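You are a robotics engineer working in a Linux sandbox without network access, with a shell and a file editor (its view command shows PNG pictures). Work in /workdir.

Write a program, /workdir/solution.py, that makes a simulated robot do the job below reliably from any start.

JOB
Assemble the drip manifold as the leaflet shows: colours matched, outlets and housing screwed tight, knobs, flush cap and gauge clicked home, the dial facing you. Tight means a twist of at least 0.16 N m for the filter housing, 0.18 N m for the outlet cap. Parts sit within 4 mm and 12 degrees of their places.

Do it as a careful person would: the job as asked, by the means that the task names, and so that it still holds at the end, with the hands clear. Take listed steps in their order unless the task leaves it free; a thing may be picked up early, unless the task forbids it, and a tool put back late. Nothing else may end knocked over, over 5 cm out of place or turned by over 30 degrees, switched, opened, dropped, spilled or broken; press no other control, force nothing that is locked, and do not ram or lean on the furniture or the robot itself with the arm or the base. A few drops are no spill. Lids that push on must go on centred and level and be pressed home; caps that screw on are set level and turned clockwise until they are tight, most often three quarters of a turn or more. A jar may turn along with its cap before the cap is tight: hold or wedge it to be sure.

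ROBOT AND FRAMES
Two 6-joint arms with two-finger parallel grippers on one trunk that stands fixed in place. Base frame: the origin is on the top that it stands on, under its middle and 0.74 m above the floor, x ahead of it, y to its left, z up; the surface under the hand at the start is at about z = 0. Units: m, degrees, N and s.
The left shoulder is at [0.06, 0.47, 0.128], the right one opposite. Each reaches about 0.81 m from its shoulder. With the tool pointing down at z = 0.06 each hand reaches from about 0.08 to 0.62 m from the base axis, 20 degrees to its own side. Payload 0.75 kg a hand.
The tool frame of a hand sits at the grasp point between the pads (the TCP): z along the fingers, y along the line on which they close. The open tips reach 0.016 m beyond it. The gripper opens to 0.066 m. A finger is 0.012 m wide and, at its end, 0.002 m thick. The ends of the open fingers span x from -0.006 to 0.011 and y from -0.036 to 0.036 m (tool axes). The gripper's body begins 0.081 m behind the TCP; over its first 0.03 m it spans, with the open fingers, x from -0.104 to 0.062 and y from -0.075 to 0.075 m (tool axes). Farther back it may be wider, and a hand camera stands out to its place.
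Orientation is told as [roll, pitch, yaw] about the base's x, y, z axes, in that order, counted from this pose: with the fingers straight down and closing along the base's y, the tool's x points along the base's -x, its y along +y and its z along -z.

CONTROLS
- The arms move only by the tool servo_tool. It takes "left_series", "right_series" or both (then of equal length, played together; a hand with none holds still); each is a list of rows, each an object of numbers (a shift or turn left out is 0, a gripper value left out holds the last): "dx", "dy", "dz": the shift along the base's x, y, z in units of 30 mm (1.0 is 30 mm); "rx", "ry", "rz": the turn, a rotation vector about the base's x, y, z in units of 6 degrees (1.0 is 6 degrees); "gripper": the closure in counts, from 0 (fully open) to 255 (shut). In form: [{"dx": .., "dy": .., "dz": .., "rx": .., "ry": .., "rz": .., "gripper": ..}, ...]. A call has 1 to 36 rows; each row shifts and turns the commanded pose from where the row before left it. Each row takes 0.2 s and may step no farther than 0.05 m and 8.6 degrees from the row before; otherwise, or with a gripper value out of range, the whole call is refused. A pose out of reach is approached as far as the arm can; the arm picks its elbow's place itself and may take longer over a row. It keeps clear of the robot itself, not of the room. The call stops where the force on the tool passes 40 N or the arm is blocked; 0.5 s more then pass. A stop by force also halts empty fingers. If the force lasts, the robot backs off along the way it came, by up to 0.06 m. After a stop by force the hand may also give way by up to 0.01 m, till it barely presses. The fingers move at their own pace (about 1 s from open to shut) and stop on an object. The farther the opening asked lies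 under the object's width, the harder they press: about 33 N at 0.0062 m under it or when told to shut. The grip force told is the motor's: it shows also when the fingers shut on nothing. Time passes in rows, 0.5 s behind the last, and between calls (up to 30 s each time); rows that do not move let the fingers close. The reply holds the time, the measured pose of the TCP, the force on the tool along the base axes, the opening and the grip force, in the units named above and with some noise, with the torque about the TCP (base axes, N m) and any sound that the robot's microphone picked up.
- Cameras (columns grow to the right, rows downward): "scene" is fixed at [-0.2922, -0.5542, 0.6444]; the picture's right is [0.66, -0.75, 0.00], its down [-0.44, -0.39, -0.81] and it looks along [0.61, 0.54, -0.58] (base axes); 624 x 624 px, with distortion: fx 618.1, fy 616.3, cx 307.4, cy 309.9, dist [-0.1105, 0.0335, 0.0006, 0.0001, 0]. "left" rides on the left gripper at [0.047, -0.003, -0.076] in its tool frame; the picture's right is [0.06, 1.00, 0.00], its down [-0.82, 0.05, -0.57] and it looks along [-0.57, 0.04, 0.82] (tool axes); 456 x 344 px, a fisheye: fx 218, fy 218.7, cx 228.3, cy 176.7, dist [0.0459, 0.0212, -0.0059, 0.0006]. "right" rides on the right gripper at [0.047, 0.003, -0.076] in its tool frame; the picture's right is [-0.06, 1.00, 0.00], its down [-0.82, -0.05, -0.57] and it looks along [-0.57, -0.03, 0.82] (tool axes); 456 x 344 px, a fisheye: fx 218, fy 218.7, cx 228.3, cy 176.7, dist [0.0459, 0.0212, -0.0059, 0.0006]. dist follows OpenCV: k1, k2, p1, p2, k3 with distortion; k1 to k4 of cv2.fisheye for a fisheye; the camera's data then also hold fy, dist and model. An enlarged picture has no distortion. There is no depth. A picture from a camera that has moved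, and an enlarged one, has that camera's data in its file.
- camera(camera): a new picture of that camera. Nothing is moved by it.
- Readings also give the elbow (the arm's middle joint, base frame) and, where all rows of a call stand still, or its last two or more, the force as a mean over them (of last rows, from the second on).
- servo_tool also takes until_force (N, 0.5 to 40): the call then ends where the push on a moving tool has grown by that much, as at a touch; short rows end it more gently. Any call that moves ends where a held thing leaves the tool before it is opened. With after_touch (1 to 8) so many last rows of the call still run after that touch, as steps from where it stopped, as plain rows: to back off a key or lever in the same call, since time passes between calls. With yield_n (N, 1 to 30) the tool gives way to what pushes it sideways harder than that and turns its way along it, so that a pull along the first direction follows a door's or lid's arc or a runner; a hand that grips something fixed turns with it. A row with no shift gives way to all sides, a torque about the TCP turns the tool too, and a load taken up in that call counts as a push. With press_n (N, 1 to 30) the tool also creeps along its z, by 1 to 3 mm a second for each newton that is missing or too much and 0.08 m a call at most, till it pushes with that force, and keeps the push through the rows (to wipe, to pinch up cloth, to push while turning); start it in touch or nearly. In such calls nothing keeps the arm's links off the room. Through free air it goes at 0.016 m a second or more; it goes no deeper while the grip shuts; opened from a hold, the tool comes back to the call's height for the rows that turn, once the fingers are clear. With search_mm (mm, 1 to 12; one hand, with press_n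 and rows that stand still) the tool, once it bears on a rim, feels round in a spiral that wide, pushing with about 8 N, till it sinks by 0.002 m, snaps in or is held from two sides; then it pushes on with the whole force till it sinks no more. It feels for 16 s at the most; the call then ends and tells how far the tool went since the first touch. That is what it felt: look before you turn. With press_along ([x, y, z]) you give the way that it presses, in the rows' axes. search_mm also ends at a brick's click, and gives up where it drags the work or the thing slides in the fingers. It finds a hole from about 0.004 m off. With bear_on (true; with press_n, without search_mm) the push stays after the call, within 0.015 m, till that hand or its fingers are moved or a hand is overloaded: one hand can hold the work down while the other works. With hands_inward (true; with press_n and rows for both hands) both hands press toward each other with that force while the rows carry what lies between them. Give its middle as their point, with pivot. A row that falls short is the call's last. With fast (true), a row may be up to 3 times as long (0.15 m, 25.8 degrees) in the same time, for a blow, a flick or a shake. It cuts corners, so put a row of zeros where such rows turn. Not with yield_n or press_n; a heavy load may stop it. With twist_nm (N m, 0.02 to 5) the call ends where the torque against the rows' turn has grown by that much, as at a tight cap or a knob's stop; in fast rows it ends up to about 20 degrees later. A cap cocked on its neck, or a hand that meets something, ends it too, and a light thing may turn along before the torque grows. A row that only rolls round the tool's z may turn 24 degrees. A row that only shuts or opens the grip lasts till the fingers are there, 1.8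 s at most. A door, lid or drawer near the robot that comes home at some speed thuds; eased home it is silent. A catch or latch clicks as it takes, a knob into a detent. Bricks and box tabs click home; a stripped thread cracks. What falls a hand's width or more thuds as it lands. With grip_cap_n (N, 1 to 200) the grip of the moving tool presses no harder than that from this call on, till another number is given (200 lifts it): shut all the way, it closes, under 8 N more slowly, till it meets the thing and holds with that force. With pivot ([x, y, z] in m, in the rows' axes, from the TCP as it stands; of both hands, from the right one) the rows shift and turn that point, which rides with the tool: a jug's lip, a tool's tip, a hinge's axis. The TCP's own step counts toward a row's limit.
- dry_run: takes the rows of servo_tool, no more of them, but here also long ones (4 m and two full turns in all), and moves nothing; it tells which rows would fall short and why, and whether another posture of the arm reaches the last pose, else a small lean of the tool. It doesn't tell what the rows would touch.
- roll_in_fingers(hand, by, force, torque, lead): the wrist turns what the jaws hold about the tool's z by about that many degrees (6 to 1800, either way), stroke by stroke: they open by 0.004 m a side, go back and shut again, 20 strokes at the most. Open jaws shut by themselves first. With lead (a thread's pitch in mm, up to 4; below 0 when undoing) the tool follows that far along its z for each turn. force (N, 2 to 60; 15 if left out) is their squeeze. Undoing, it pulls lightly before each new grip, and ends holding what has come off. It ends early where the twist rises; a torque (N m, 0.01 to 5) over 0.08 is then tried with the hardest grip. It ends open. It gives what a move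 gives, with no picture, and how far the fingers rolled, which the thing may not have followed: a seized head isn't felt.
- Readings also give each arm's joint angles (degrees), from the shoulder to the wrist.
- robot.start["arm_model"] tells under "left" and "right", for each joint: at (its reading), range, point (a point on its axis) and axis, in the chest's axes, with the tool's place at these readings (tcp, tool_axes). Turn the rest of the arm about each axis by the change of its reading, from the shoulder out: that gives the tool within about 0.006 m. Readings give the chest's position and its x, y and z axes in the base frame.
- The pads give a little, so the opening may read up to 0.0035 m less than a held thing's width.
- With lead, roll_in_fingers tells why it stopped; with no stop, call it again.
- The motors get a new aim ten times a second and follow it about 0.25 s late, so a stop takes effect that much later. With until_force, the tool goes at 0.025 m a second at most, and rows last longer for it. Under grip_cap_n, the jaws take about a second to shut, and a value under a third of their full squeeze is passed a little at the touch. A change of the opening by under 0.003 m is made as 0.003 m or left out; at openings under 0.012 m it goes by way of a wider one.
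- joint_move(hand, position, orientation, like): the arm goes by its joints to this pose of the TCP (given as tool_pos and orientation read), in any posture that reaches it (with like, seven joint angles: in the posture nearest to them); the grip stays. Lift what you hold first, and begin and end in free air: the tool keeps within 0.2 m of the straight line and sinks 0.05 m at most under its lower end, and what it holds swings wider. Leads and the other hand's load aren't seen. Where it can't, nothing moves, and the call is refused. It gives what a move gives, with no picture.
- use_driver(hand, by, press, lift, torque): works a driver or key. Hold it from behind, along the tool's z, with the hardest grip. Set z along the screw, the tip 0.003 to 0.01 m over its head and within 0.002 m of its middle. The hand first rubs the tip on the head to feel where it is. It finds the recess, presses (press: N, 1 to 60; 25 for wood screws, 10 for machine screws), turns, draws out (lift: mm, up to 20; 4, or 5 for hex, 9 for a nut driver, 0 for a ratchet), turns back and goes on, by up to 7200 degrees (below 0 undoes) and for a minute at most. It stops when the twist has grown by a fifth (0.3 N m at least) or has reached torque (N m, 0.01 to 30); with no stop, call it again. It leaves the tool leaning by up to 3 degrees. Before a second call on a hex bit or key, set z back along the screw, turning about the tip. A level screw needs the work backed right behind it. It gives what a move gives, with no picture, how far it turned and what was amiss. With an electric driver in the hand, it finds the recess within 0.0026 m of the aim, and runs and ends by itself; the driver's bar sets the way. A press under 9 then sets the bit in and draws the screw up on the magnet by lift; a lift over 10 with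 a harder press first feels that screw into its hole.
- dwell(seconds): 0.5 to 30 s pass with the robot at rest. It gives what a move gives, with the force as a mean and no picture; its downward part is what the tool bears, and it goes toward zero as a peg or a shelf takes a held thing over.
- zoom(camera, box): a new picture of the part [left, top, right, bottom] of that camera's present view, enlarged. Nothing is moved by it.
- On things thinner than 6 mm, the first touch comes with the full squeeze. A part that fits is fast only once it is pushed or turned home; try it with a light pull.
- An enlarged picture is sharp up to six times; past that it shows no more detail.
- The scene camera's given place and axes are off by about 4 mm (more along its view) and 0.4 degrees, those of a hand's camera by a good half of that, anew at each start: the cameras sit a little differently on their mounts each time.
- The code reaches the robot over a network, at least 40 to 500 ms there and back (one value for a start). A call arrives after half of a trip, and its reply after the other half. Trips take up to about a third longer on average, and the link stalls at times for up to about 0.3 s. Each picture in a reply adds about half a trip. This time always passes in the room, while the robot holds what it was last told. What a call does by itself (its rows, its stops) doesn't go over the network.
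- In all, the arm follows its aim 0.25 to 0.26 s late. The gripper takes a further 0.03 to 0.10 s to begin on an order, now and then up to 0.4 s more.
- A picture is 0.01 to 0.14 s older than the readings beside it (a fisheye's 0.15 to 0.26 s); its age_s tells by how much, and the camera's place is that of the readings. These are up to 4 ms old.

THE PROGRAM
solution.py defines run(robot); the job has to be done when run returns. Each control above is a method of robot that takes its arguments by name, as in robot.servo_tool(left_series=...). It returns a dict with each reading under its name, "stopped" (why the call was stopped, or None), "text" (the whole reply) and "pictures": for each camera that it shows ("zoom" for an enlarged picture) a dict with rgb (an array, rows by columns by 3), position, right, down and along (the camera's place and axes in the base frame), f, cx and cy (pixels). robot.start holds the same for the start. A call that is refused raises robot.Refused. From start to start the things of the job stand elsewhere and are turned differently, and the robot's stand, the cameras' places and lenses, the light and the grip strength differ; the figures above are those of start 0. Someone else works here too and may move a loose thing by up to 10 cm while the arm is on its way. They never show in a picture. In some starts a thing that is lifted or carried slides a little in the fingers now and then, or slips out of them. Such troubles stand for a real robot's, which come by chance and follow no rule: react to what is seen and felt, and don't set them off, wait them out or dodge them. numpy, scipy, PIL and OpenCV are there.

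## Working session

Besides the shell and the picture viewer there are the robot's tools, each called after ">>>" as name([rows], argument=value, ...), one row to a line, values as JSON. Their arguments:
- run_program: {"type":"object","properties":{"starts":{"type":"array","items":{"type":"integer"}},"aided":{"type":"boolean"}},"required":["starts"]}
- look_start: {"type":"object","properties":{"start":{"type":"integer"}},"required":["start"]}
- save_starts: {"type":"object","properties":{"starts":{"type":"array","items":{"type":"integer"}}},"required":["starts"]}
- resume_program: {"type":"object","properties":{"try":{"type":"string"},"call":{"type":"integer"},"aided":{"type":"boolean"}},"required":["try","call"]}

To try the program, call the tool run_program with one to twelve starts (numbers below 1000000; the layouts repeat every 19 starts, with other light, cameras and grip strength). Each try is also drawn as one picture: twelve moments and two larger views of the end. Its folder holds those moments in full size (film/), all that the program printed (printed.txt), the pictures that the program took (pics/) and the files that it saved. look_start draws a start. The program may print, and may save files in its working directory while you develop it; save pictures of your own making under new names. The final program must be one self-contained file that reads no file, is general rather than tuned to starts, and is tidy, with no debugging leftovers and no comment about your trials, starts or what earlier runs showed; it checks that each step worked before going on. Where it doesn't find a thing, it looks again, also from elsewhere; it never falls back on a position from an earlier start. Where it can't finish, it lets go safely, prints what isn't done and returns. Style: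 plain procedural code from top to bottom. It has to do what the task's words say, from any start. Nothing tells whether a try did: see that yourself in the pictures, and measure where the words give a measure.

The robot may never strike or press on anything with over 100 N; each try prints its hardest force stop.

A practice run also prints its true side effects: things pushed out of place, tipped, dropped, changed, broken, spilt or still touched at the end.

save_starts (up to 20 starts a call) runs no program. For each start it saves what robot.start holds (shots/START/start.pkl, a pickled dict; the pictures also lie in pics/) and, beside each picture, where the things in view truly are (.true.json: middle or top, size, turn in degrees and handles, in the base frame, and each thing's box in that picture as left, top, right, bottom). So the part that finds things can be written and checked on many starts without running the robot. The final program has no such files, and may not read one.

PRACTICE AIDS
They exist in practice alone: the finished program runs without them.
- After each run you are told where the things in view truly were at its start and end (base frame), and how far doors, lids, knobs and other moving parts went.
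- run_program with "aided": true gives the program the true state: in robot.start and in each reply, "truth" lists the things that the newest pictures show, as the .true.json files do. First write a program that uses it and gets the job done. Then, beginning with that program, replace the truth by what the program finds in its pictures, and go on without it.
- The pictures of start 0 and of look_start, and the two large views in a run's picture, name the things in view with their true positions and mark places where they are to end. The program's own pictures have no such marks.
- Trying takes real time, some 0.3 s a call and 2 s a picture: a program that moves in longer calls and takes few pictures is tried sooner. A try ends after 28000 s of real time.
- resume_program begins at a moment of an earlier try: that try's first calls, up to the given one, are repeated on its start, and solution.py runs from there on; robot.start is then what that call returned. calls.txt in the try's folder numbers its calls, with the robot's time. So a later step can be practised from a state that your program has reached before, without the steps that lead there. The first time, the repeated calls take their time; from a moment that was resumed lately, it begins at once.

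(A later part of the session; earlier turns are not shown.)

>>> run_program(starts=[74,75,76,77,78,79,80,81,82,83,84,85])

```text
start 74: the program ran to its end; ended at 1481 s after 806 calls; force stops 0; side effects: none; picture: runs/041_start74/film.png
truly, at the start (base frame, m): drip manifold middle [0.434, -0.002, 0.039], turned -90.0 degrees; filter screen middle [0.283, 0.048, 0.029], turned 173.0 degrees; flow insert middle [0.169, -0.101, 0.013], turned -105.0 degrees; line marker middle [0.369, -0.385, 0.056], turned -58.0 degrees; flow insert middle [0.294, 0.115, 0.013], turned -131.0 degrees; line marker middle [0.447, -0.337, 0.056], turned -58.0 degrees; flow insert middle [0.276, -0.133, 0.013], turned -94.0 degrees; line marker middle [0.33, -0.409, 0.056], turned -58.0 degrees; flow insert middle [0.23, 0.122, 0.013], turned -18.0 degrees; line marker middle [0.408, -0.361, 0.056], turned -58.0 degrees; filter housing middle [0.585, 0.28, 0.025], turned 94.0 degrees; flush cap middle [0.133, 0.153, 0.008], turned 37.0 degrees; pressure gauge middle [0.332, 0.353, 0.01], turned 39.0 degrees; outlet cap middle [0.336, 0.272, 0.021], turned 110.0 degrees; valve knob middle [0.15, -0.244, 0.008], turned 8.0 degrees; outlet cap middle [0.206, 0.066, 0.021], turned -161.0 degrees
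truly, at the end (base frame, m): drip manifold middle [0.428, -0.001, 0.039], turned -91.0 degrees; filter screen middle [0.442, 0.145, 0.087], turned -131.0 degrees; line marker middle [0.481, 0.02, 0.068], turned -91.0 degrees; line marker middle [0.48, -0.044, 0.068], turned -91.0 degrees; line marker middle [0.479, -0.108, 0.068], turned -91.0 degrees; line marker middle [0.48, -0.172, 0.068], turned -91.0 degrees; filter housing middle [0.442, 0.145, 0.097], turned 79.0 degrees; flush cap middle [0.442, 0.145, 0.129], turned 97.0 degrees; pressure gauge middle [0.44, 0.081, 0.092], turned -92.0 degrees; outlet cap middle [0.439, 0.021, 0.089], turned 152.0 degrees; valve knob middle [0.393, -0.042, 0.054], turned -70.0 degrees; outlet cap middle [0.435, -0.171, 0.089], turned 132.0 degrees; valve knob middle [0.394, 0.022, 0.054], turned -69.0 degrees; outlet cap middle [0.436, -0.107, 0.089], turned -27.0 degrees; valve knob middle [0.39, -0.17, 0.054], turned -138.0 degrees; outlet cap middle [0.438, -0.043, 0.089], turned -97.0 degrees
the hand cannot get at the housing; trying again
The manifold is assembled.

start 75: the program ran to its end; ended at 1694 s after 892 calls; force stops 0; side effects: none; picture: runs/041_start75/film.png
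truly, at the start (base frame, m): drip manifold middle [0.431, 0.048, 0.039], turned -88.0 degrees; filter screen middle [0.164, 0.278, 0.029], turned 91.0 degrees; flow insert middle [0.217, -0.208, 0.013], turned 138.0 degrees; line marker middle [0.381, -0.311, 0.056], turned -93.0 degrees; flow insert middle [0.204, -0.064, 0.013], turned 171.0 degrees; line marker middle [0.473, -0.317, 0.056], turned -93.0 degrees; flow insert middle [0.164, 0.227, 0.013], turned -26.0 degrees; line marker middle [0.335, -0.309, 0.056], turned -93.0 degrees; flow insert middle [0.167, -0.167, 0.013], turned 70.0 degrees; line marker middle [0.427, -0.314, 0.056], turned -93.0 degrees; filter housing middle [0.39, 0.462, 0.025], turned -75.0 degrees; flush cap middle [0.304, 0.319, 0.008], turned -22.0 degrees; pressure gauge middle [0.144, -0.004, 0.01], turned -105.0 degrees; outlet cap middle [0.283, -0.014, 0.021], turned -117.0 degrees; valve knob middle [0.155, -0.079, 0.008], turned 172.0 degrees; outlet cap middle [0.224, 0.13, 0.021], turned 104.0 degrees
truly, at the end (base frame, m): drip manifold middle [0.434, 0.052, 0.039], turned -90.0 degrees; filter screen middle [0.444, 0.198, 0.087], turned 150.0 degrees; line marker middle [0.486, 0.074, 0.068], turned -90.0 degrees; line marker middle [0.487, 0.01, 0.068], turned -91.0 degrees; line marker middle [0.49, -0.054, 0.068], turned -90.0 degrees; line marker middle [0.487, -0.118, 0.068], turned -90.0 degrees; filter housing middle [0.444, 0.198, 0.097], turned -44.0 degrees; flush cap middle [0.444, 0.198, 0.129], turned 9.0 degrees; pressure gauge middle [0.444, 0.134, 0.092], turned -90.0 degrees; outlet cap middle [0.446, -0.054, 0.089], turned 169.0 degrees; valve knob middle [0.4, 0.009, 0.054], turned 122.0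 degrees; outlet cap middle [0.445, 0.074, 0.089], turned 148.0 degrees; valve knob middle [0.4, 0.073, 0.054], turned 44.0 degrees; outlet cap middle [0.445, 0.01, 0.089], turned -93.0 degrees; valve knob middle [0.401, -0.055, 0.054], turned -116.0 degrees; outlet cap middle [0.446, -0.118, 0.089], turned -131.0 degrees
The manifold is assembled.

start 76: the program ran to its end; ended at 2647 s after 1239 calls; force stops 4, the hardest at 49 N; side effects: none; picture: runs/041_start76/film.png
truly, at the start (base frame, m): drip manifold middle [0.393, -0.001, 0.039], turned -90.0 degrees; filter screen middle [0.238, 0.164, 0.029], turned 63.0 degrees; flow insert middle [0.109, -0.04, 0.013], turned -79.0 degrees; line marker middle [0.321, -0.298, 0.056], turned -89.0 degrees; flow insert middle [0.256, 0.053, 0.013], turned 61.0 degrees; line marker middle [0.413, -0.297, 0.056], turned -89.0 degrees; flow insert middle [0.17, -0.149, 0.013], turned 24.0 degrees; line marker middle [0.275, -0.299, 0.056], turned -89.0 degrees; flow insert middle [0.155, 0.226, 0.013], turned -161.0 degrees; line marker middle [0.367, -0.298, 0.056], turned -89.0 degrees; filter housing middle [0.459, 0.347, 0.025], turned -21.0 degrees; flush cap middle [0.087, 0.297, 0.008], turned -177.0 degrees; pressure gauge middle [0.264, 0.279, 0.01], turned -160.0 degrees; outlet cap middle [0.267, 0.444, 0.021], turned -105.0 degrees; valve knob middle [0.214, 0.109, 0.008], turned -3.0 degrees; outlet cap middle [0.357, 0.376, 0.021], turned -61.0 degrees
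truly, at the end (base frame, m): drip manifold middle [0.397, 0.004, 0.039], turned -90.0 degrees; filter screen middle [0.238, 0.164, 0.029], turned 63.0 degrees; flow insert middle [0.109, -0.04, 0.013], turned -79.0 degrees; line marker middle [0.321, -0.298, 0.056], turned -89.0 degrees; flow insert middle [0.256, 0.053, 0.013], turned 61.0 degrees; line marker middle [0.413, -0.297, 0.056], turned -89.0 degrees; flow insert middle [0.17, -0.149, 0.013], turned 24.0 degrees; line marker middle [0.275, -0.299, 0.056], turned -89.0 degrees; flow insert middle [0.155, 0.226, 0.013], turned -161.0 degrees; line marker middle [0.367, -0.298, 0.056], turned -89.0 degrees; filter housing middle [0.459, 0.347, 0.025], turned -21.0 degrees; flush cap middle [0.087, 0.297, 0.008], turned -177.0 degrees; pressure gauge middle [0.264, 0.279, 0.01], turned -160.0 degrees; outlet cap middle [0.267, 0.444, 0.021], turned -105.0 degrees; valve knob middle [0.363, 0.026, 0.054], turned 74.0 degrees; outlet cap middle [0.357, 0.376, 0.021], turned -61.0 degrees
the knob would not go in; trying again
what was taken for the knob does not look like it; trying again
what was taken for the knob does not look like it; trying again
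the knob is not home; trying again
the fingers did not get hold of the knob; trying again
the fingers did not get hold of the knob; trying again
the knob is not home; trying again
the knob is not home; trying again
the fingers did not get hold of the knob; trying again
the fingers did not get hold of the knob; trying again
no knob is to be seen; trying again
no knob is to be seen; trying again
no knob is to be seen; trying again
no knob is to be seen; trying again
no knob is to be seen; trying again
no knob is to be seen; trying again
no knob is to be seen; trying again
no knob is to be seen; trying again
no knob is to be seen; trying again
no knob is to be seen; trying again
no knob is to be seen; trying again
no knob is to be seen; trying again
Giving up: the knob could not be fitted.
Not done: knob, green insert, orange insert, blue insert, red insert, cap, cap, cap, cap, screen, housing, flush cap, gauge, green marker, orange marker, blue marker, red marker.

start 77: the program ran to its end; ended at 1454 s after 793 calls; force stops 0; side effects: none; picture: runs/041_start77/film.png
truly, at the start (base frame, m): drip manifold middle [0.409, -0.049, 0.039], turned -93.0 degrees; filter screen middle [0.19, 0.264, 0.029], turned 37.0 degrees; flow insert middle [0.41, 0.24, 0.013], turned -82.0 degrees; line marker middle [0.395, -0.377, 0.056], turned -104.0 degrees; flow insert middle [0.499, 0.397, 0.013], turned -148.0 degrees; line marker middle [0.484, -0.399, 0.056], turned -104.0 degrees; flow insert middle [0.171, 0.059, 0.013], turned 87.0 degrees; line marker middle [0.351, -0.365, 0.056], turned -104.0 degrees; flow insert middle [0.263, 0.103, 0.013], turned 46.0 degrees; line marker middle [0.44, -0.388, 0.056], turned -104.0 degrees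; filter housing middle [0.318, 0.359, 0.025], turned -170.0 degrees; flush cap middle [0.564, 0.234, 0.008], turned 78.0 degrees; pressure gauge middle [0.538, 0.303, 0.01], turned -56.0 degrees; outlet cap middle [0.153, 0.16, 0.021], turned -104.0 degrees; valve knob middle [0.259, -0.151, 0.008], turned -165.0 degrees; outlet cap middle [0.28, 0.045, 0.021], turned 65.0 degrees
truly, at the end (base frame, m): drip manifold middle [0.404, -0.051, 0.039], turned -94.0 degrees; filter screen middle [0.426, 0.094, 0.087], turned 92.0 degrees; line marker middle [0.457, -0.033, 0.068], turned -94.0 degrees; line marker middle [0.456, -0.097, 0.068], turned -94.0 degrees; line marker middle [0.448, -0.161, 0.068], turned -94.0 degrees; line marker middle [0.443, -0.224, 0.068], turned -94.0 degrees; filter housing middle [0.426, 0.094, 0.097], turned 25.0 degrees; flush cap middle [0.426, 0.094, 0.129], turned 101.0 degrees; pressure gauge middle [0.421, 0.03, 0.092], turned -94.0 degrees; outlet cap middle [0.402, -0.221, 0.089], turned 166.0 degrees; valve knob middle [0.367, -0.09, 0.054], turned 130.0 degrees; outlet cap middle [0.407, -0.157, 0.089], turned -6.0 degrees; valve knob middle [0.372, -0.026, 0.054], turned -140.0 degrees; outlet cap middle [0.412, -0.094, 0.089], turned -124.0 degrees; valve knob middle [0.357, -0.218, 0.054], turned 97.0 degrees; outlet cap middle [0.416, -0.03, 0.089], turned -71.0 degrees
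The manifold is assembled.

start 78: the program ran to its end; ended at 1614 s after 822 calls; force stops 0; side effects: none; picture: runs/041_start78/film.png
truly, at the start (base frame, m): drip manifold middle [0.434, -0.014, 0.039], turned -90.0 degrees; filter screen middle [0.308, -0.065, 0.029], turned -157.0 degrees; flow insert middle [0.287, -0.129, 0.013], turned -168.0 degrees; line marker middle [0.361, -0.35, 0.056], turned -96.0 degrees; flow insert middle [0.324, 0.037, 0.013], turned 118.0 degrees; line marker middle [0.452, -0.36, 0.056], turned -96.0 degrees; flow insert middle [0.128, -0.27, 0.013], turned 140.0 degrees; line marker middle [0.315, -0.345, 0.056], turned -96.0 degrees; flow insert middle [0.205, 0.251, 0.013], turned 134.0 degrees; line marker middle [0.407, -0.355, 0.056], turned -96.0 degrees; filter housing middle [0.509, 0.29, 0.025], turned 113.0 degrees; flush cap middle [0.105, 0.323, 0.008], turned -23.0 degrees; pressure gauge middle [0.217, 0.107, 0.01], turned 139.0 degrees; outlet cap middle [0.248, 0.358, 0.021], turned 163.0 degrees; valve knob middle [0.413, -0.479, 0.008], turned 91.0 degrees; outlet cap middle [0.124, 0.194, 0.021], turned -140.0 degrees
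truly, at the end (base frame, m): drip manifold middle [0.44, -0.009, 0.039], turned -91.0 degrees; filter screen middle [0.454, 0.137, 0.087], turned -102.0 degrees; line marker middle [0.494, 0.012, 0.068], turned -91.0 degrees; line marker middle [0.492, -0.052, 0.068], turned -91.0 degrees; line marker middle [0.492, -0.116, 0.068], turned -91.0 degrees; line marker middle [0.489, -0.18, 0.068], turned -91.0 degrees; filter housing middle [0.454, 0.137, 0.097], turned 73.0 degrees; flush cap middle [0.454, 0.137, 0.129], turned 51.0 degrees; pressure gauge middle [0.453, 0.073, 0.092], turned -91.0 degrees; outlet cap middle [0.452, 0.013, 0.089], turned -84.0 degrees; valve knob middle [0.404, -0.114, 0.054], turned 90.0 degrees; outlet cap middle [0.448, -0.179, 0.089], turned 113.0 degrees; valve knob middle [0.405, -0.05, 0.054], turned -105.0 degrees; outlet cap middle [0.45, -0.051, 0.089], turned 136.0 degrees; valve knob middle [0.403, -0.178, 0.054], turned 52.0 degrees; outlet cap middle [0.449, -0.115, 0.089], turned -1.0 degrees
The manifold is assembled.

start 79: the program ran to its end; ended at 1833 s after 866 calls; force stops 1, the hardest at 40 N; side effects: none; picture: runs/041_start79/film.png
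truly, at the start (base frame, m): drip manifold middle [0.416, 0.012, 0.039], turned -91.0 degrees; filter screen middle [0.196, 0.237, 0.029], turned 50.0 degrees; flow insert middle [0.301, -0.093, 0.013], turned -123.0 degrees; line marker middle [0.289, -0.354, 0.056], turned -86.0 degrees; flow insert middle [0.363, 0.294, 0.013], turned -71.0 degrees; line marker middle [0.381, -0.347, 0.056], turned -86.0 degrees; flow insert middle [0.306, -0.03, 0.013], turned -68.0 degrees; line marker middle [0.243, -0.357, 0.056], turned -86.0 degrees; flow insert middle [0.239, -0.251, 0.013], turned 1.0 degrees; line marker middle [0.335, -0.351, 0.056], turned -86.0 degrees; filter housing middle [0.443, 0.295, 0.025], turned -140.0 degrees; flush cap middle [0.535, 0.312, 0.008], turned 105.0 degrees; pressure gauge middle [0.182, -0.175, 0.01], turned 156.0 degrees; outlet cap middle [0.089, 0.3, 0.021], turned -8.0 degrees; valve knob middle [0.193, -0.077, 0.008], turned 14.0 degrees; outlet cap middle [0.282, 0.298, 0.021], turned -127.0 degrees
truly, at the end (base frame, m): drip manifold middle [0.423, 0.015, 0.039], turned -92.0 degrees; filter screen middle [0.44, 0.161, 0.087], turned 105.0 degrees; line marker middle [0.48, 0.034, 0.068], turned -92.0 degrees; line marker middle [0.474, -0.029, 0.068], turned -92.0 degrees; line marker middle [0.472, -0.093, 0.068], turned -92.0 degrees; line marker middle [0.469, -0.157, 0.068], turned -92.0 degrees; filter housing middle [0.44, 0.161, 0.097], turned 60.0 degrees; flush cap middle [0.44, 0.161, 0.129], turned 119.0 degrees; pressure gauge middle [0.438, 0.097, 0.092], turned -92.0 degrees; outlet cap middle [0.435, 0.037, 0.089], turned -147.0 degrees; valve knob middle [0.387, -0.025, 0.054], turned -62.0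 degrees; outlet cap middle [0.427, -0.155, 0.089], turned 116.0 degrees; valve knob middle [0.385, -0.089, 0.054], turned 74.0 degrees; outlet cap middle [0.432, -0.027, 0.089], turned -61.0 degrees; valve knob middle [0.39, 0.039, 0.054], turned 129.0 degrees; outlet cap middle [0.43, -0.091, 0.089], turned -14.0 degrees
the knob is not where it was; trying again
the knob is not where it was; trying again
The manifold is assembled.

start 80: the program ran to its end; ended at 2588 s after 1359 calls; force stops 0; side effects: none; picture: runs/041_start80/film.png
truly, at the start (base frame, m): drip manifold middle [0.434, -0.014, 0.039], turned -90.0 degrees; filter screen middle [0.472, 0.343, 0.029], turned 84.0 degrees; flow insert middle [0.362, 0.244, 0.013], turned 173.0 degrees; line marker middle [0.369, -0.366, 0.056], turned -103.0 degrees; flow insert middle [0.238, -0.027, 0.013], turned -17.0 degrees; line marker middle [0.458, -0.386, 0.056], turned -103.0 degrees; flow insert middle [0.321, -0.23, 0.013], turned 59.0 degrees; line marker middle [0.324, -0.356, 0.056], turned -103.0 degrees; flow insert middle [0.074, 0.057, 0.013], turned -135.0 degrees; line marker middle [0.413, -0.376, 0.056], turned -103.0 degrees; filter housing middle [0.359, 0.35, 0.025], turned -20.0 degrees; flush cap middle [0.499, 0.249, 0.008], turned -115.0 degrees; pressure gauge middle [0.192, 0.283, 0.01], turned 55.0 degrees; outlet cap middle [0.298, 0.07, 0.021], turned -132.0 degrees; valve knob middle [0.286, -0.002, 0.008], turned 25.0 degrees; outlet cap middle [0.234, 0.034, 0.021], turned -86.0 degrees
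truly, at the end (base frame, m): drip manifold middle [0.434, -0.014, 0.039], turned -90.0 degrees; filter screen middle [0.472, 0.343, 0.029], turned 84.0 degrees; flow insert middle [0.362, 0.244, 0.013], turned 173.0 degrees; line marker middle [0.369, -0.366, 0.056], turned -103.0 degrees; flow insert middle [0.238, -0.027, 0.013], turned -17.0 degrees; line marker middle [0.458, -0.386, 0.056], turned -103.0 degrees; flow insert middle [0.321, -0.23, 0.013], turned 59.0 degrees; line marker middle [0.324, -0.356, 0.056], turned -103.0 degrees; flow insert middle [0.074, 0.057, 0.013], turned -135.0 degrees; line marker middle [0.413, -0.376, 0.056], turned -103.0 degrees; filter housing middle [0.359, 0.35, 0.025], turned -20.0 degrees; flush cap middle [0.499, 0.249, 0.008], turned -115.0 degrees; pressure gauge middle [0.192, 0.283, 0.01], turned 55.0 degrees; outlet cap middle [0.298, 0.07, 0.021], turned -132.0 degrees; valve knob middle [0.4, 0.008, 0.054], turned 43.0 degrees; outlet cap middle [0.234, 0.034, 0.021], turned -86.0 degrees
the knob is not home; trying again
the fingers did not get hold of the knob; trying again
the fingers did not get hold of the knob; trying again
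no knob is to be seen; trying again
no knob is to be seen; trying again
no knob is to be seen; trying again
no knob is to be seen; trying again
no knob is to be seen; trying again
no knob is to be seen; trying again
no knob is to be seen; trying again
no knob is to be seen; trying again
no knob is to be seen; trying again
no knob is to be seen; trying again
no knob is to be seen; trying again
no knob is to be seen; trying again
no knob is to be seen; trying again
no knob is to be seen; trying again
no knob is to be seen; trying again
no knob is to be seen; trying again
Giving up: the knob could not be fitted.
Not done: knob, green insert, orange insert, blue insert, red insert, cap, cap, cap, cap, screen, housing, flush cap, gauge, green marker, orange marker, blue marker, red marker.

start 81: the program ran to its end; ended at 1474 s after 805 calls; force stops 0; side effects: none; picture: runs/041_start81/film.png
truly, at the start (base frame, m): drip manifold middle [0.42, 0.056, 0.039], turned -90.0 degrees; filter screen middle [0.28, 0.417, 0.029], turned -112.0 degrees; flow insert middle [0.163, 0.155, 0.013], turned 13.0 degrees; line marker middle [0.398, -0.309, 0.056], turned -111.0 degrees; flow insert middle [0.501, 0.329, 0.013], turned 45.0 degrees; line marker middle [0.483, -0.342, 0.056], turned -111.0 degrees; flow insert middle [0.229, -0.098, 0.013], turned -66.0 degrees; line marker middle [0.355, -0.293, 0.056], turned -111.0 degrees; flow insert middle [0.143, -0.111, 0.013], turned 54.0 degrees; line marker middle [0.44, -0.326, 0.056], turned -111.0 degrees; filter housing middle [0.158, 0.245, 0.025], turned 65.0 degrees; flush cap middle [0.296, 0.026, 0.008], turned 126.0 degrees; pressure gauge middle [0.231, 0.285, 0.01], turned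 -79.0 degrees; outlet cap middle [0.355, 0.345, 0.021], turned 131.0 degrees; valve knob middle [0.23, -0.014, 0.008], turned 74.0 degrees; outlet cap middle [0.066, 0.309, 0.021], turned -115.0 degrees
truly, at the end (base frame, m): drip manifold middle [0.42, 0.059, 0.039], turned -90.0 degrees; filter screen middle [0.433, 0.206, 0.087], turned -99.0 degrees; line marker middle [0.474, 0.081, 0.068], turned -90.0 degrees; line marker middle [0.472, 0.017, 0.068], turned -90.0 degrees; line marker middle [0.473, -0.047, 0.068], turned -90.0 degrees; line marker middle [0.472, -0.111, 0.068], turned -90.0 degrees; filter housing middle [0.432, 0.205, 0.097], turned 21.0 degrees; flush cap middle [0.432, 0.205, 0.129], turned -172.0 degrees; pressure gauge middle [0.431, 0.141, 0.092], turned -91.0 degrees; outlet cap middle [0.431, 0.017, 0.089], turned 142.0 degrees; valve knob middle [0.385, -0.11, 0.054], turned -2.0 degrees; outlet cap middle [0.431, 0.081, 0.089], turned -46.0 degrees; valve knob middle [0.385, -0.046, 0.054], turned 13.0 degrees; outlet cap middle [0.43, -0.111, 0.089], turned -81.0 degrees; valve knob middle [0.386, 0.082, 0.054], turned -79.0 degrees; outlet cap middle [0.43, -0.047, 0.089], turned 52.0 degrees
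The manifold is assembled.

start 82: the program ran to its end; ended at 1642 s after 828 calls; force stops 0; side effects: none; picture: runs/041_start82/film.png
truly, at the start (base frame, m): drip manifold middle [0.384, 0.036, 0.039], turned -90.0 degrees; filter screen middle [0.39, 0.42, 0.029], turned -110.0 degrees; flow insert middle [0.202, -0.142, 0.013], turned 159.0 degrees; line marker middle [0.385, -0.297, 0.056], turned -89.0 degrees; flow insert middle [0.15, 0.213, 0.013], turned 104.0 degrees; line marker middle [0.477, -0.295, 0.056], turned -89.0 degrees; flow insert middle [0.196, 0.108, 0.013], turned 169.0 degrees; line marker middle [0.339, -0.298, 0.056], turned -89.0 degrees; flow insert middle [0.229, 0.318, 0.013], turned -103.0 degrees; line marker middle [0.431, -0.296, 0.056], turned -89.0 degrees; filter housing middle [0.219, 0.419, 0.025], turned -102.0 degrees; flush cap middle [0.274, 0.117, 0.008], turned -87.0 degrees; pressure gauge middle [0.122, 0.306, 0.01], turned 143.0 degrees; outlet cap middle [0.067, 0.219, 0.021], turned 160.0 degrees; valve knob middle [0.256, -0.147, 0.008], turned -158.0 degrees; outlet cap middle [0.264, 0.044, 0.021], turned -109.0 degrees
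truly, at the end (base frame, m): drip manifold middle [0.383, 0.036, 0.039], turned -91.0 degrees; filter screen middle [0.395, 0.182, 0.087], turned -99.0 degrees; line marker middle [0.439, 0.057, 0.068], turned -91.0 degrees; line marker middle [0.435, -0.007, 0.068], turned -91.0 degrees; line marker middle [0.435, -0.071, 0.068], turned -91.0 degrees; line marker middle [0.434, -0.135, 0.068], turned -91.0 degrees; filter housing middle [0.395, 0.182, 0.097], turned -15.0 degrees; flush cap middle [0.395, 0.182, 0.129], turned -57.0 degrees; pressure gauge middle [0.395, 0.118, 0.092], turned -91.0 degrees; outlet cap middle [0.394, 0.058, 0.089], turned -126.0 degrees; valve knob middle [0.347, -0.134, 0.054], turned 167.0 degrees; outlet cap middle [0.392, -0.134, 0.089], turned -176.0 degrees; valve knob middle [0.349, -0.006, 0.054], turned 105.0 degrees; outlet cap middle [0.393, -0.07, 0.089], turned 128.0 degrees; valve knob middle [0.349, 0.058, 0.054], turned -56.0 degrees; outlet cap middle [0.394, -0.006, 0.089], turned -116.0 degrees
the cap is not home; trying again
The manifold is assembled.

start 83: the program ran to its end; ended at 2112 s after 1134 calls; force stops 2, the hardest at 42 N; side effects: none; picture: runs/041_start83/film.png
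truly, at the start (base frame, m): drip manifold middle [0.434, -0.014, 0.039], turned -90.0 degrees; filter screen middle [0.433, 0.259, 0.029], turned 43.0 degrees; flow insert middle [0.189, -0.095, 0.013], turned -48.0 degrees; line marker middle [0.434, -0.386, 0.056], turned -101.0 degrees; flow insert middle [0.104, 0.31, 0.013], turned 169.0 degrees; line marker middle [0.524, -0.404, 0.056], turned -101.0 degrees; flow insert middle [0.402, -0.305, 0.013], turned -126.0 degrees; line marker middle [0.388, -0.378, 0.056], turned -101.0 degrees; flow insert middle [0.153, 0.027, 0.013], turned 80.0 degrees; line marker middle [0.479, -0.395, 0.056], turned -101.0 degrees; filter housing middle [0.249, 0.334, 0.025], turned -75.0 degrees; flush cap middle [0.449, 0.447, 0.008], turned 74.0 degrees; pressure gauge middle [0.259, 0.108, 0.01], turned -169.0 degrees; outlet cap middle [0.117, 0.131, 0.021], turned -99.0 degrees; valve knob middle [0.501, -0.297, 0.008], turned -11.0 degrees; outlet cap middle [0.118, -0.122, 0.021], turned -155.0 degrees
truly, at the end (base frame, m): drip manifold middle [0.437, -0.012, 0.039], turned -94.0 degrees; filter screen middle [0.458, 0.132, 0.087], turned 70.0 degrees; line marker middle [0.49, 0.006, 0.068], turned -94.0 degrees; line marker middle [0.424, -0.372, 0.056], turned -107.0 degrees; line marker middle [0.3, -0.335, 0.056], turned -107.0 degrees; line marker middle [0.388, -0.362, 0.056], turned -107.0 degrees; filter housing middle [0.458, 0.133, 0.097], turned -34.0 degrees; flush cap middle [0.458, 0.133, 0.129], turned 70.0 degrees; pressure gauge middle [0.453, 0.069, 0.092], turned -95.0 degrees; outlet cap middle [0.449, 0.009, 0.089], turned -46.0 degrees; valve knob middle [0.392, -0.18, 0.054],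 turned -51.0 degrees; outlet cap middle [0.441, -0.119, 0.089], turned 8.0 degrees; valve knob middle [0.396, -0.116, 0.054], turned 129.0 degrees; outlet cap middle [0.445, -0.055, 0.089], turned 150.0 degrees; valve knob middle [0.404, 0.012, 0.054], turned 72.0 degrees; outlet cap middle [0.436, -0.183, 0.089], turned -29.0 degrees
what was taken for the cap does not look like it; trying again
the cap is not where it was; trying again
what was taken for the marker does not look like it; trying again
what was taken for the marker does not look like it; trying again
what was taken for the marker does not look like it; trying again
what was taken for the marker does not look like it; trying again
what was taken for the marker does not look like it; trying again
what was taken for the marker does not look like it; trying again
what was taken for the marker does not look like it; trying again
the right hand met something: stopped in row 11 (right hand): the force on the tool passed its limit at 40 N (the readings are from after the stop); the commanded pose is now the measured one; trying again
what was taken for the marker does not look like it; trying again
what was taken for the marker does not look like it; trying again
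what was taken for the marker does not look like it; trying again
what was taken for the marker does not look like it; trying again
the right hand met something: stopped in row 5 (right hand): the force on the tool passed its limit at 42 N (the readings are from after the stop); the commanded pose is now the measured one; trying again
what was taken for the marker does not look like it; trying again
the hand cannot get at the marker; trying again
the hand cannot get at the marker; trying again
Giving up: the marker could not be fitted.
Not done: orange marker, blue marker, red marker.

start 84: the program ran to its end; ended at 1902 s after 811 calls; force stops 0; side effects: none; picture: runs/041_start84/film.png
truly, at the start (base frame, m): drip manifold middle [0.367, 0.038, 0.039], turned -90.0 degrees; filter screen middle [0.218, 0.165, 0.029], turned -34.0 degrees; flow insert middle [0.117, 0.172, 0.013], turned 124.0 degrees; line marker middle [0.308, -0.231, 0.056], turned -86.0 degrees; flow insert middle [0.249, 0.45, 0.013], turned 170.0 degrees; line marker middle [0.4, -0.225, 0.056], turned -86.0 degrees; flow insert middle [0.103, 0.121, 0.013], turned 106.0 degrees; line marker middle [0.262, -0.234, 0.056], turned -86.0 degrees; flow insert middle [0.088, 0.293, 0.013], turned -70.0 degrees; line marker middle [0.354, -0.228, 0.056], turned -86.0 degrees; filter housing middle [0.456, 0.335, 0.025], turned -97.0 degrees; flush cap middle [0.17, 0.373, 0.008], turned -43.0 degrees; pressure gauge middle [0.001, 0.166, 0.01], turned -13.0 degrees; outlet cap middle [0.246, 0.075, 0.021], turned 43.0 degrees; valve knob middle [0.099, 0.073, 0.008], turned -90.0 degrees; outlet cap middle [0.353, 0.348, 0.021], turned 149.0 degrees
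truly, at the end (base frame, m): drip manifold middle [0.368, 0.039, 0.039], turned -89.0 degrees; filter screen middle [0.378, 0.186, 0.087], turned 26.0 degrees; line marker middle [0.422, 0.062, 0.068], turned -89.0 degrees; line marker middle [0.423, -0.003, 0.068], turned -89.0 degrees; line marker middle [0.423, -0.066, 0.068], turned -89.0 degrees; line marker middle [0.424, -0.13, 0.068], turned -89.0 degrees; filter housing middle [0.378, 0.185, 0.097], turned -60.0 degrees; flush cap middle [0.378, 0.185, 0.129], turned 4.0 degrees; pressure gauge middle [0.379, 0.121, 0.092], turned -90.0 degrees; outlet cap middle [0.381, -0.131, 0.089], turned -31.0 degrees; outlet cap middle [0.379, 0.061, 0.089], turned 158.0 degrees; valve knob middle [0.335, -0.067, 0.054], turned -103.0 degrees; outlet cap middle [0.38, -0.003, 0.089], turned 82.0 degrees; valve knob middle [0.335, -0.003, 0.054], turned -134.0 degrees; outlet cap middle [0.38, -0.067, 0.089], turned 134.0 degrees; valve knob middle [0.336, -0.131, 0.054], turned -163.0 degrees
The manifold is assembled.

start 85: the program ran to its end; ended at 1752 s after 844 calls; force stops 0; side effects: none; picture: runs/041_start85/film.png
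truly, at the start (base frame, m): drip manifold middle [0.434, -0.014, 0.039], turned -90.0 degrees; filter screen middle [0.264, 0.038, 0.029], turned -149.0 degrees; flow insert middle [0.274, -0.022, 0.013], turned 84.0 degrees; line marker middle [0.364, -0.331, 0.056], turned -94.0 degrees; flow insert middle [0.106, 0.194, 0.013], turned 8.0 degrees; line marker middle [0.455, -0.337, 0.056], turned -94.0 degrees; flow insert middle [0.218, -0.345, 0.013], turned -93.0 degrees; line marker middle [0.318, -0.328, 0.056], turned -94.0 degrees; flow insert middle [0.207, 0.295, 0.013], turned -5.0 degrees; line marker middle [0.409, -0.334, 0.056], turned -94.0 degrees; filter housing middle [0.381, 0.282, 0.025], turned -108.0 degrees; flush cap middle [0.219, 0.118, 0.008], turned 83.0 degrees; pressure gauge middle [0.497, 0.284, 0.01], turned 106.0 degrees; outlet cap middle [0.217, -0.074, 0.021], turned -87.0 degrees; valve knob middle [0.268, 0.093, 0.008], turned 45.0 degrees; outlet cap middle [0.417, 0.368, 0.021], turned 44.0 degrees
truly, at the end (base frame, m): drip manifold middle [0.44, -0.011, 0.039], turned -93.0 degrees; filter screen middle [0.457, 0.135, 0.087], turned -79.0 degrees; line marker middle [0.493, 0.008, 0.068], turned -93.0 degrees; line marker middle [0.493, -0.056, 0.068], turned -93.0 degrees; line marker middle [0.488, -0.12, 0.068], turned -92.0 degrees; line marker middle [0.485, -0.183, 0.068], turned -93.0 degrees; filter housing middle [0.457, 0.134, 0.097], turned 12.0 degrees; flush cap middle [0.457, 0.134, 0.129], turned 139.0 degrees; pressure gauge middle [0.454, 0.07, 0.092], turned -93.0 degrees; outlet cap middle [0.443, -0.181, 0.089], turned -178.0 degrees; valve knob middle [0.407, 0.012, 0.054], turned 101.0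 degrees; outlet cap middle [0.452, 0.01, 0.089], turned 63.0 degrees; valve knob middle [0.404, -0.051, 0.054], turned -178.0 degrees; outlet cap middle [0.446, -0.117, 0.089], turned -140.0 degrees; valve knob middle [0.401, -0.115, 0.054], turned -116.0 degrees; outlet cap middle [0.449, -0.054, 0.089], turned -21.0 degrees
the housing is not where it was; trying again
The manifold is assembled.
```

```bash
cd /workdir; grep -n "STEP" runs/041_start76/dev.txt | cut -c1-80; awk '/STEP 3 knob/{p=1} p' runs/041_start76/dev.txt | head -110 | cut -c1-210
```

```text
14:#56 CHECKPOINT STEP 0 knob t 151 cpu 17
42:#83 CHECKPOINT STEP 1 knob t 229 cpu 20
186:#240 CHECKPOINT STEP 2 knob t 677 cpu 46
209:#262 CHECKPOINT STEP 3 knob t 728 cpu 50
#262 CHECKPOINT STEP 3 knob t 728 cpu 50
#262 TAKE None knob right [ 0.26  0.02 -0.  ] cost 2.85 tilts 0.00 0.00 room 7.15 t 565.50
#265 look 0.37 likeness 0.87 1.00
#265 miss [  0.33   0.59 -58.53] [0.01 0.39 0.16]
#267 look 0.34 likeness 0.89 1.00
#267 miss [-1.35  1.05  1.71] [ 0.55  0.11 -0.08]
#268 shut t 579.00 F [0.86 2.99 9.36] T [-0.33  0.14  0.05] open 24.90 33.20
#270 in hand [-0.23  0.49 -1.85  0.09 -0.46  0.18] match 0.41 40
#271 CHECKPOINT over knob t 753 cpu 53
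#272 board right match 0.94 303 surprise 0.73 move [-0.46  0.39  0.08] [0.05 0.02 0.03]
#274 board right match 0.73 229 surprise 1.09 move [0.39 0.17 0.06] [ 0.01 -0.03  0.02]
#274 in hand [-0.17  0.57 -1.79  0.09 -0.46  0.18] match 0.55 38
#274 line up [-2.84 -2.58  6.03]
#275 line up [-0.2   0.02  5.58]
#276 dip [-1.17 -0.66 10.63] aim 6.58 t 594.10 F [-3.9 -6.   9. ] T [ 0.15 -0.15  0.01] open 24.90 33.00
#277 scribbled [ 0.22  1.15 10.6 ] t 601.50 F [ 3.1  2.3 13. ] T [-0.23  0.21  0.01] open 24.90 32.90
#278 scribbled [-0.16  2.38 10.5 ] t 608.90 F [ 3.9  3.  13.4] T [-0.35  0.24  0.05] open 24.90 32.90
#279 scribbled [-1.36  2.17 10.34] t 616.20 F [-5.5 -3.9  7.9] T [ 0.14 -0.31  0.03] open 24.90 32.90
#281 risen t 618.60 F [ 0.4  0.5 -7.2] T [ 0.38 -0.21 -0.02] open 24.90 33.00
#283 board right match 0.87 265 surprise 0.45 move [-0.52 -0.31  0.12] [ 0.01  0.   -0.02]
#285 board right match 0.73 241 surprise 2.66 move [0.55 0.59 0.02] [-0.   -0.05  0.03]
#285 in hand [-0.28  0.65 -1.75  0.1  -0.45  0.18] match 0.54 38
#285 line up [-0.93 -1.84  7.62]
#286 line up [ 1.61 -1.08  6.57]
#287 line up [-0.06  0.25  4.51]
#288 dip [-1.65  0.59 10.37] aim 6.00 t 629.80 F [-0.3 -1.1 11.8] T [-0.15  0.27 -0.02] open 24.90 33.20
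#289 scribbled [-1.38  0.96 10.38] t 637.10 F [-5.4 -6.   9.1] T [ 0.16 -0.27  0.01] open 24.90 33.00
#290 scribbled [-2.19  1.86 10.1 ] t 644.50 F [-5.7 -4.9  7.9] T [ 0.18 -0.33 -0.01] open 24.90 33.30
#291 scribbled [-3.88  1.8   9.25] t 651.90 F [-2.2  0.7 12.1] T [-0.3   0.22 -0.01] open 24.90 32.90
#292    reply: stopped in row 3 (right hand): it sank and bears again, or is held from two sides; the commanded pose is now the measured one | heard None []
#292 searched [-15.4   -7.06  -5.83] t 667.60 F [-0.1   0.83 11.92] T [ 0.22 -0.34  0.04] open 24.60 33.20
#292 sunk [-15.4   -7.06  -5.83] t 667.60 F [-0.1   0.83 11.92] T [ 0.22 -0.34  0.04] open 24.60 33.20
#293 pressed 20  t 670.80 F [-2.32 -0.44 15.96] T [-0.5   0.53  0.03] open 24.40 33.20
#294 pressed 26  t 673.90 F [-6.08 -3.87 30.01] T [-0.69  0.53  0.03] open 24.40 32.90
#295 pressed 30  t 677.10 F [-6.28 -4.28 34.68] T [-0.92  0.69 -0.01] open 24.40 33.10
#298 board right match 0.53 200 surprise 1.06 move [ 1.12 -0.34  0.47] [ 0.02 -0.05  0.12]
#298 check 0.22 24 [-0.03  0.27 -1.78 -0.16 -0.02  0.  ]
#299 TROUBLE the knob is not home
#299 CHECKPOINT trouble t 872 cpu 54
#301 TAKE None knob right [ 0.36 -0.17  0.05] cost 5.81 tilts 7.50 7.50 room 7.47 t 684.50
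#303 board right match 0.82 278 surprise 0.95 move [-0.67  0.4  -0.16] [0.01 0.06 0.08]
#304 board right match 0.60 218 surprise 1.61 move [ 0.43  0.11 -0.01] [-0.   -0.08  0.04]
#304 miss [  1.53   3.52 -59.62] [ 0.14 -0.12  0.31]
#306 board right match 0.49 164 surprise 1.22 move [ 0.46 -0.    0.38] [-0.02 -0.01  0.01]
#306 miss [ 0.5  -0.81  2.23] [ 0.09 -0.43  0.23]
#307 shut t 697.10 F [1.15 0.54 5.33] T [-0.24  0.27 -0.2 ] open 21.50 33.60
#308 pressed 20  t 700.30 F [-2.26 -1.35 22.26] T [-0.56  0.48 -0.26] open 21.50 33.00
#309 pressed 26  t 703.50 F [-7.49 -6.88 28.  ] T [-0.77  0.6  -0.31] open 21.50 33.60
#310 pressed 30  t 706.60 F [-10.62 -10.2   33.92] T [-0.8   0.58 -0.17] open 21.50 32.20
#313 board right match 0.50 142 surprise 1.47 move [1.75 1.41 0.14] [-0.01  0.01  0.18]
#313 check 0.24 20 [-0.16  0.07 -7.42  0.   -0.05 -0.  ]
#314 TROUBLE the knob is not home
#314 CHECKPOINT trouble t 910 cpu 59
#316 TAKE None knob right [ 0.36 -0.17  0.05] cost 6.05 tilts 7.50 7.50 room 7.47 t 713.80
#318 board right match 0.84 230 surprise 0.43 move [-0.02  0.12 -0.26] [ 0.    0.02 -0.01]
#319 board right match 0.67 281 surprise 2.18 move [0.02 0.69 0.08] [ 0.06 -0.04 -0.  ]
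#319 miss [  1.33   3.5  -57.82] [ 0.03  0.25 -0.3 ]
#321 board right match 0.60 228 surprise 0.63 move [-0.12  0.12  0.25] [ 0.02 -0.02  0.01]
#321 miss [-0.66 -0.25  3.21] [ 0.42 -0.33  0.39]
#323 board right match 0.60 232 surprise 2.27 move [0.06 0.53 0.27] [ 0.07 -0.01 -0.03]
#323 miss [ 0.74  2.32 -0.51] [ 0.09  0.25 -0.24]
#324 shut t 730.60 F [-2.92 -3.78  3.32] T [ 0.36 -0.29  0.04] open 6.70 32.90
#324 TROUBLE the fingers did not get hold of the knob
#324 CHECKPOINT trouble t 932 cpu 64
#326 TAKE None knob right [ 0.36 -0.17  0.05] cost 8.50 tilts 7.50 7.50 room 7.47 t 733.80
#328 board right match 0.82 283 surprise 0.47 move [-0.11  0.4  -0.04] [0.02 0.03 0.01]
#329 board right match 0.63 191 surprise 2.57 move [-0.66 -0.23  0.19] [ 0.04 -0.02 -0.07]
#329 miss [  0.98   2.84 -58.63] [ 0.1   0.21 -0.24]
#331 board right match 0.60 146 surprise 0.63 move [-0.08 -0.18  0.23] [ 0.03 -0.02 -0.03]
#331 miss [1.27 0.01 2.99] [ 0.27 -0.44  0.11]
#333 board right match 0.61 157 surprise 1.20 move [-0.26  0.06 -0.17] [-0.    0.02 -0.01]
#333 miss [ 0.12  0.68 -1.82] [ 0.14  0.21 -0.06]
#334 shut t 753.60 F [0.82 1.92 6.54] T [-0.22  0.06 -0.1 ] open 6.70 33.30
#334 TROUBLE the fingers did not get hold of the knob
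#334 CHECKPOINT trouble t 959 cpu 70
#338 board right match 0.94 260 surprise 0.64 move [-0.38 -0.14 -0.33] [-0.03  0.06 -0.  ]
#338 things  rack[ 0.34 -0.3 ]/0/1.70  cap[ 0.27 -0.13]/0/1.14 orange insert[0.25 0.05]/0/0.92  gauge[0.27 0.25]/90/1.06  cap[0.35 0.37]/0/1.06  screen[0.23 0.16]/0/1.14  stand[0.21 0.24]/0/0.97 blue insert[ 0.
#340 board right match 0.92 381 surprise 0.86 move [-0.55  0.33 -0.19] [ 0.03  0.09 -0.  ]
#340 things  rack[ 0.34 -0.3 ]/0/1.70  cap[ 0.27 -0.13]/0/1.14 orange insert[0.25 0.05]/0/0.92  gauge[0.27 0.25]/90/1.06  cap[0.35 0.37]/0/1.06  screen[0.23 0.16]/0/1.14  stand[0.21 0.24]/0/0.97 blue insert[ 0.
#342 board right match 0.92 449 surprise 0.34 move [ 0.14  0.07 -0.05] [-0.02  0.01 -0.04]
#342 things  rack[ 0.34 -0.3 ]/0/1.70  cap[ 0.27 -0.13]/0/1.14 orange insert[0.25 0.05]/0/0.92  gauge[0.27 0.25]/90/1.06  cap[0.35 0.37]/0/1.06  screen[0.23 0.16]/0/1.14  stand[0.21 0.24]/0/0.97 blue insert[ 0.
#344 board right match 0.90 409 surprise 0.51 move [-0.18  0.28 -0.13] [0.02 0.04 0.03]
#344 things  rack[ 0.34 -0.3 ]/0/1.70  cap[ 0.27 -0.13]/0/1.14 orange insert[0.25 0.05]/0/0.92  gauge[0.27 0.25]/90/1.06  cap[0.35 0.37]/0/1.06  screen[0.23 0.16]/0/1.14  stand[0.21 0.24]/0/0.97 blue insert[ 0.
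#346 board right match 0.89 286 surprise 0.31 move [ 0.04 -0.13 -0.12] [-0.02  0.01 -0.01]
#346 things  rack[ 0.34 -0.3 ]/0/1.70  cap[ 0.27 -0.13]/0/1.14 orange insert[0.25 0.05]/0/0.92  gauge[0.27 0.25]/90/1.06  cap[0.35 0.37]/0/1.06  screen[0.23 0.16]/0/1.14  stand[0.21 0.24]/0/0.97 blue insert[ 0.
#348 board right match 0.91 255 surprise 0.27 move [-0.05 -0.06 -0.16] [-0.    0.01  0.01]
#348 things  rack[ 0.34 -0.3 ]/0/1.70  cap[ 0.27 -0.13]/0/1.14 orange insert[0.25 0.05]/0/0.92  gauge[0.27 0.25]/90/1.06  cap[0.35 0.37]/0/1.06  screen[0.23 0.16]/0/1.14  stand[0.21 0.24]/0/0.97 blue insert[ 0.
#350 board right match 0.92 373 surprise 0.38 move [ 0.12  0.01 -0.19] [-0.01  0.03  0.01]
#350 things  rack[ 0.34 -0.3 ]/0/1.70  cap[ 0.27 -0.13]/0/1.14 orange insert[0.25 0.05]/0/0.92  gauge[0.27 0.25]/90/1.06  cap[0.35 0.37]/0/1.06  screen[0.23 0.16]/0/1.14  stand[0.21 0.24]/0/0.97 blue insert[ 0.
#353 board left match 0.89 341 surprise 0.97 move [ 0.    0.77 -0.5 ] [0.12 0.05 0.02]
#353 things  rack[ 0.34 -0.3 ]/0/1.70  cap[ 0.27 -0.13]/0/1.14 orange insert[0.25 0.05]/0/0.92  gauge[0.27 0.25]/90/1.06  cap[0.35 0.37]/0/1.06  screen[0.23 0.16]/0/1.14  stand[0.21 0.24]/0/0.97 blue insert[ 0.
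#355 board left match 0.87 305 surprise 0.97 move [-0.72 -0.01 -0.48] [ 0.03  0.11 -0.01]
#355 things  rack[ 0.34 -0.3 ]/0/1.70  cap[ 0.27 -0.13]/0/1.14 orange insert[0.25 0.05]/0/0.92  gauge[0.27 0.25]/90/1.06  cap[0.35 0.37]/0/1.06  screen[0.23 0.16]/0/1.14  stand[0.21 0.24]/0/0.97 blue insert[ 0.
#357 board left match 0.92 283 surprise 0.39 move [ 0.19 -0.18 -0.07] [ 0.01 -0.02 -0.02]
#357 things  rack[ 0.34 -0.3 ]/0/1.70  cap[ 0.27 -0.13]/0/1.14 orange insert[0.25 0.05]/0/0.92  gauge[0.27 0.25]/90/1.06  cap[0.35 0.37]/0/1.06  screen[0.23 0.16]/0/1.14  stand[0.21 0.24]/0/0.97 blue insert[ 0.
#360 board right match 0.85 158 surprise 0.66 move [-0.43  0.37  0.38] [0.06 0.03 0.02]
#360 gone knob [ 0.32 -0.39 -0.  ]
#360 things  rack[ 0.34 -0.3 ]/0/1.70  cap[ 0.27 -0.13]/0/1.14 orange insert[0.25 0.05]/0/0.92  gauge[0.27 0.25]/90/1.06  cap[0.35 0.37]/0/1.06  screen[0.23 0.16]/0/1.14  stand[0.21 0.24]/0/0.97 blue insert[ 0.
#363 board left match 0.93 433 surprise 0.58 move [-0.43 -0.13 -0.03] [0.01 0.03 0.02]
#363 things  rack[ 0.34 -0.3 ]/0/1.70  cap[ 0.27 -0.13]/0/1.14 orange insert[0.25 0.05]/0/0.92  gauge[0.27 0.25]/90/1.06  cap[0.35 0.37]/0/1.06  screen[0.23 0.16]/0/1.14  stand[0.21 0.24]/0/0.97 blue insert[ 0.
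#366 board right match 0.88 74 surprise 0.18 move [-0.09 -0.12 -0.11] [-0.01  0.02 -0.01]
#366 things  rack[ 0.34 -0.3 ]/0/1.70  cap[ 0.27 -0.13]/0/1.14 orange insert[0.25 0.05]/0/0.92  gauge[0.27 0.25]/90/1.06  cap[0.35 0.37]/0/1.06  screen[0.23 0.16]/0/1.14  stand[0.21 0.24]/0/0.97 blue insert[ 0.
#368 board right match 0.93 39 surprise 0.21 move [0.04 0.12 0.21] [ 0.02 -0.01 -0.  ]
#368 gone cap [ 0.38 -0.26  0.02]
#368 things  rack[ 0.34 -0.3 ]/0/1.70  cap[ 0.27 -0.13]/0/1.14 orange insert[0.25 0.05]/0/0.92  gauge[0.27 0.25]/90/1.06  cap[0.35 0.37]/0/1.06  screen[0.23 0.16]/0/1.14  stand[0.21 0.24]/0/0.97 blue insert[ 0.
#371 board left match 0.87 368 surprise 0.24 move [-0.13  0.01  0.08] [ 0.01  0.01 -0.02]
#371 things  rack[ 0.34 -0.3 ]/0/1.70  cap[ 0.27 -0.13]/0/1.14 orange insert[0.25 0.05]/0/0.92  gauge[0.27 0.25]/90/1.06  cap[0.35 0.37]/0/1.06  screen[0.23 0.16]/0/1.14  stand[0.21 0.24]/0/0.97 blue insert[ 0.
#373 board left match 0.93 302 surprise 0.38 move [-0.16 -0.29  0.  ] [-0.03  0.01 -0.01]
#373 things  rack[ 0.34 -0.3 ]/0/1.70  cap[ 0.27 -0.13]/0/1.14 orange insert[0.25 0.05]/0/0.92  gauge[0.27 0.25]/90/1.06  cap[0.35 0.37]/0/1.06  screen[0.23 0.16]/0/1.14  stand[0.21 0.24]/0/0.97 blue insert[ 0.
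#376 board right match 0.80 64 surprise 0.08 move [-0.02 -0.04 -0.06] [-0.01  0.01 -0.  ]
```

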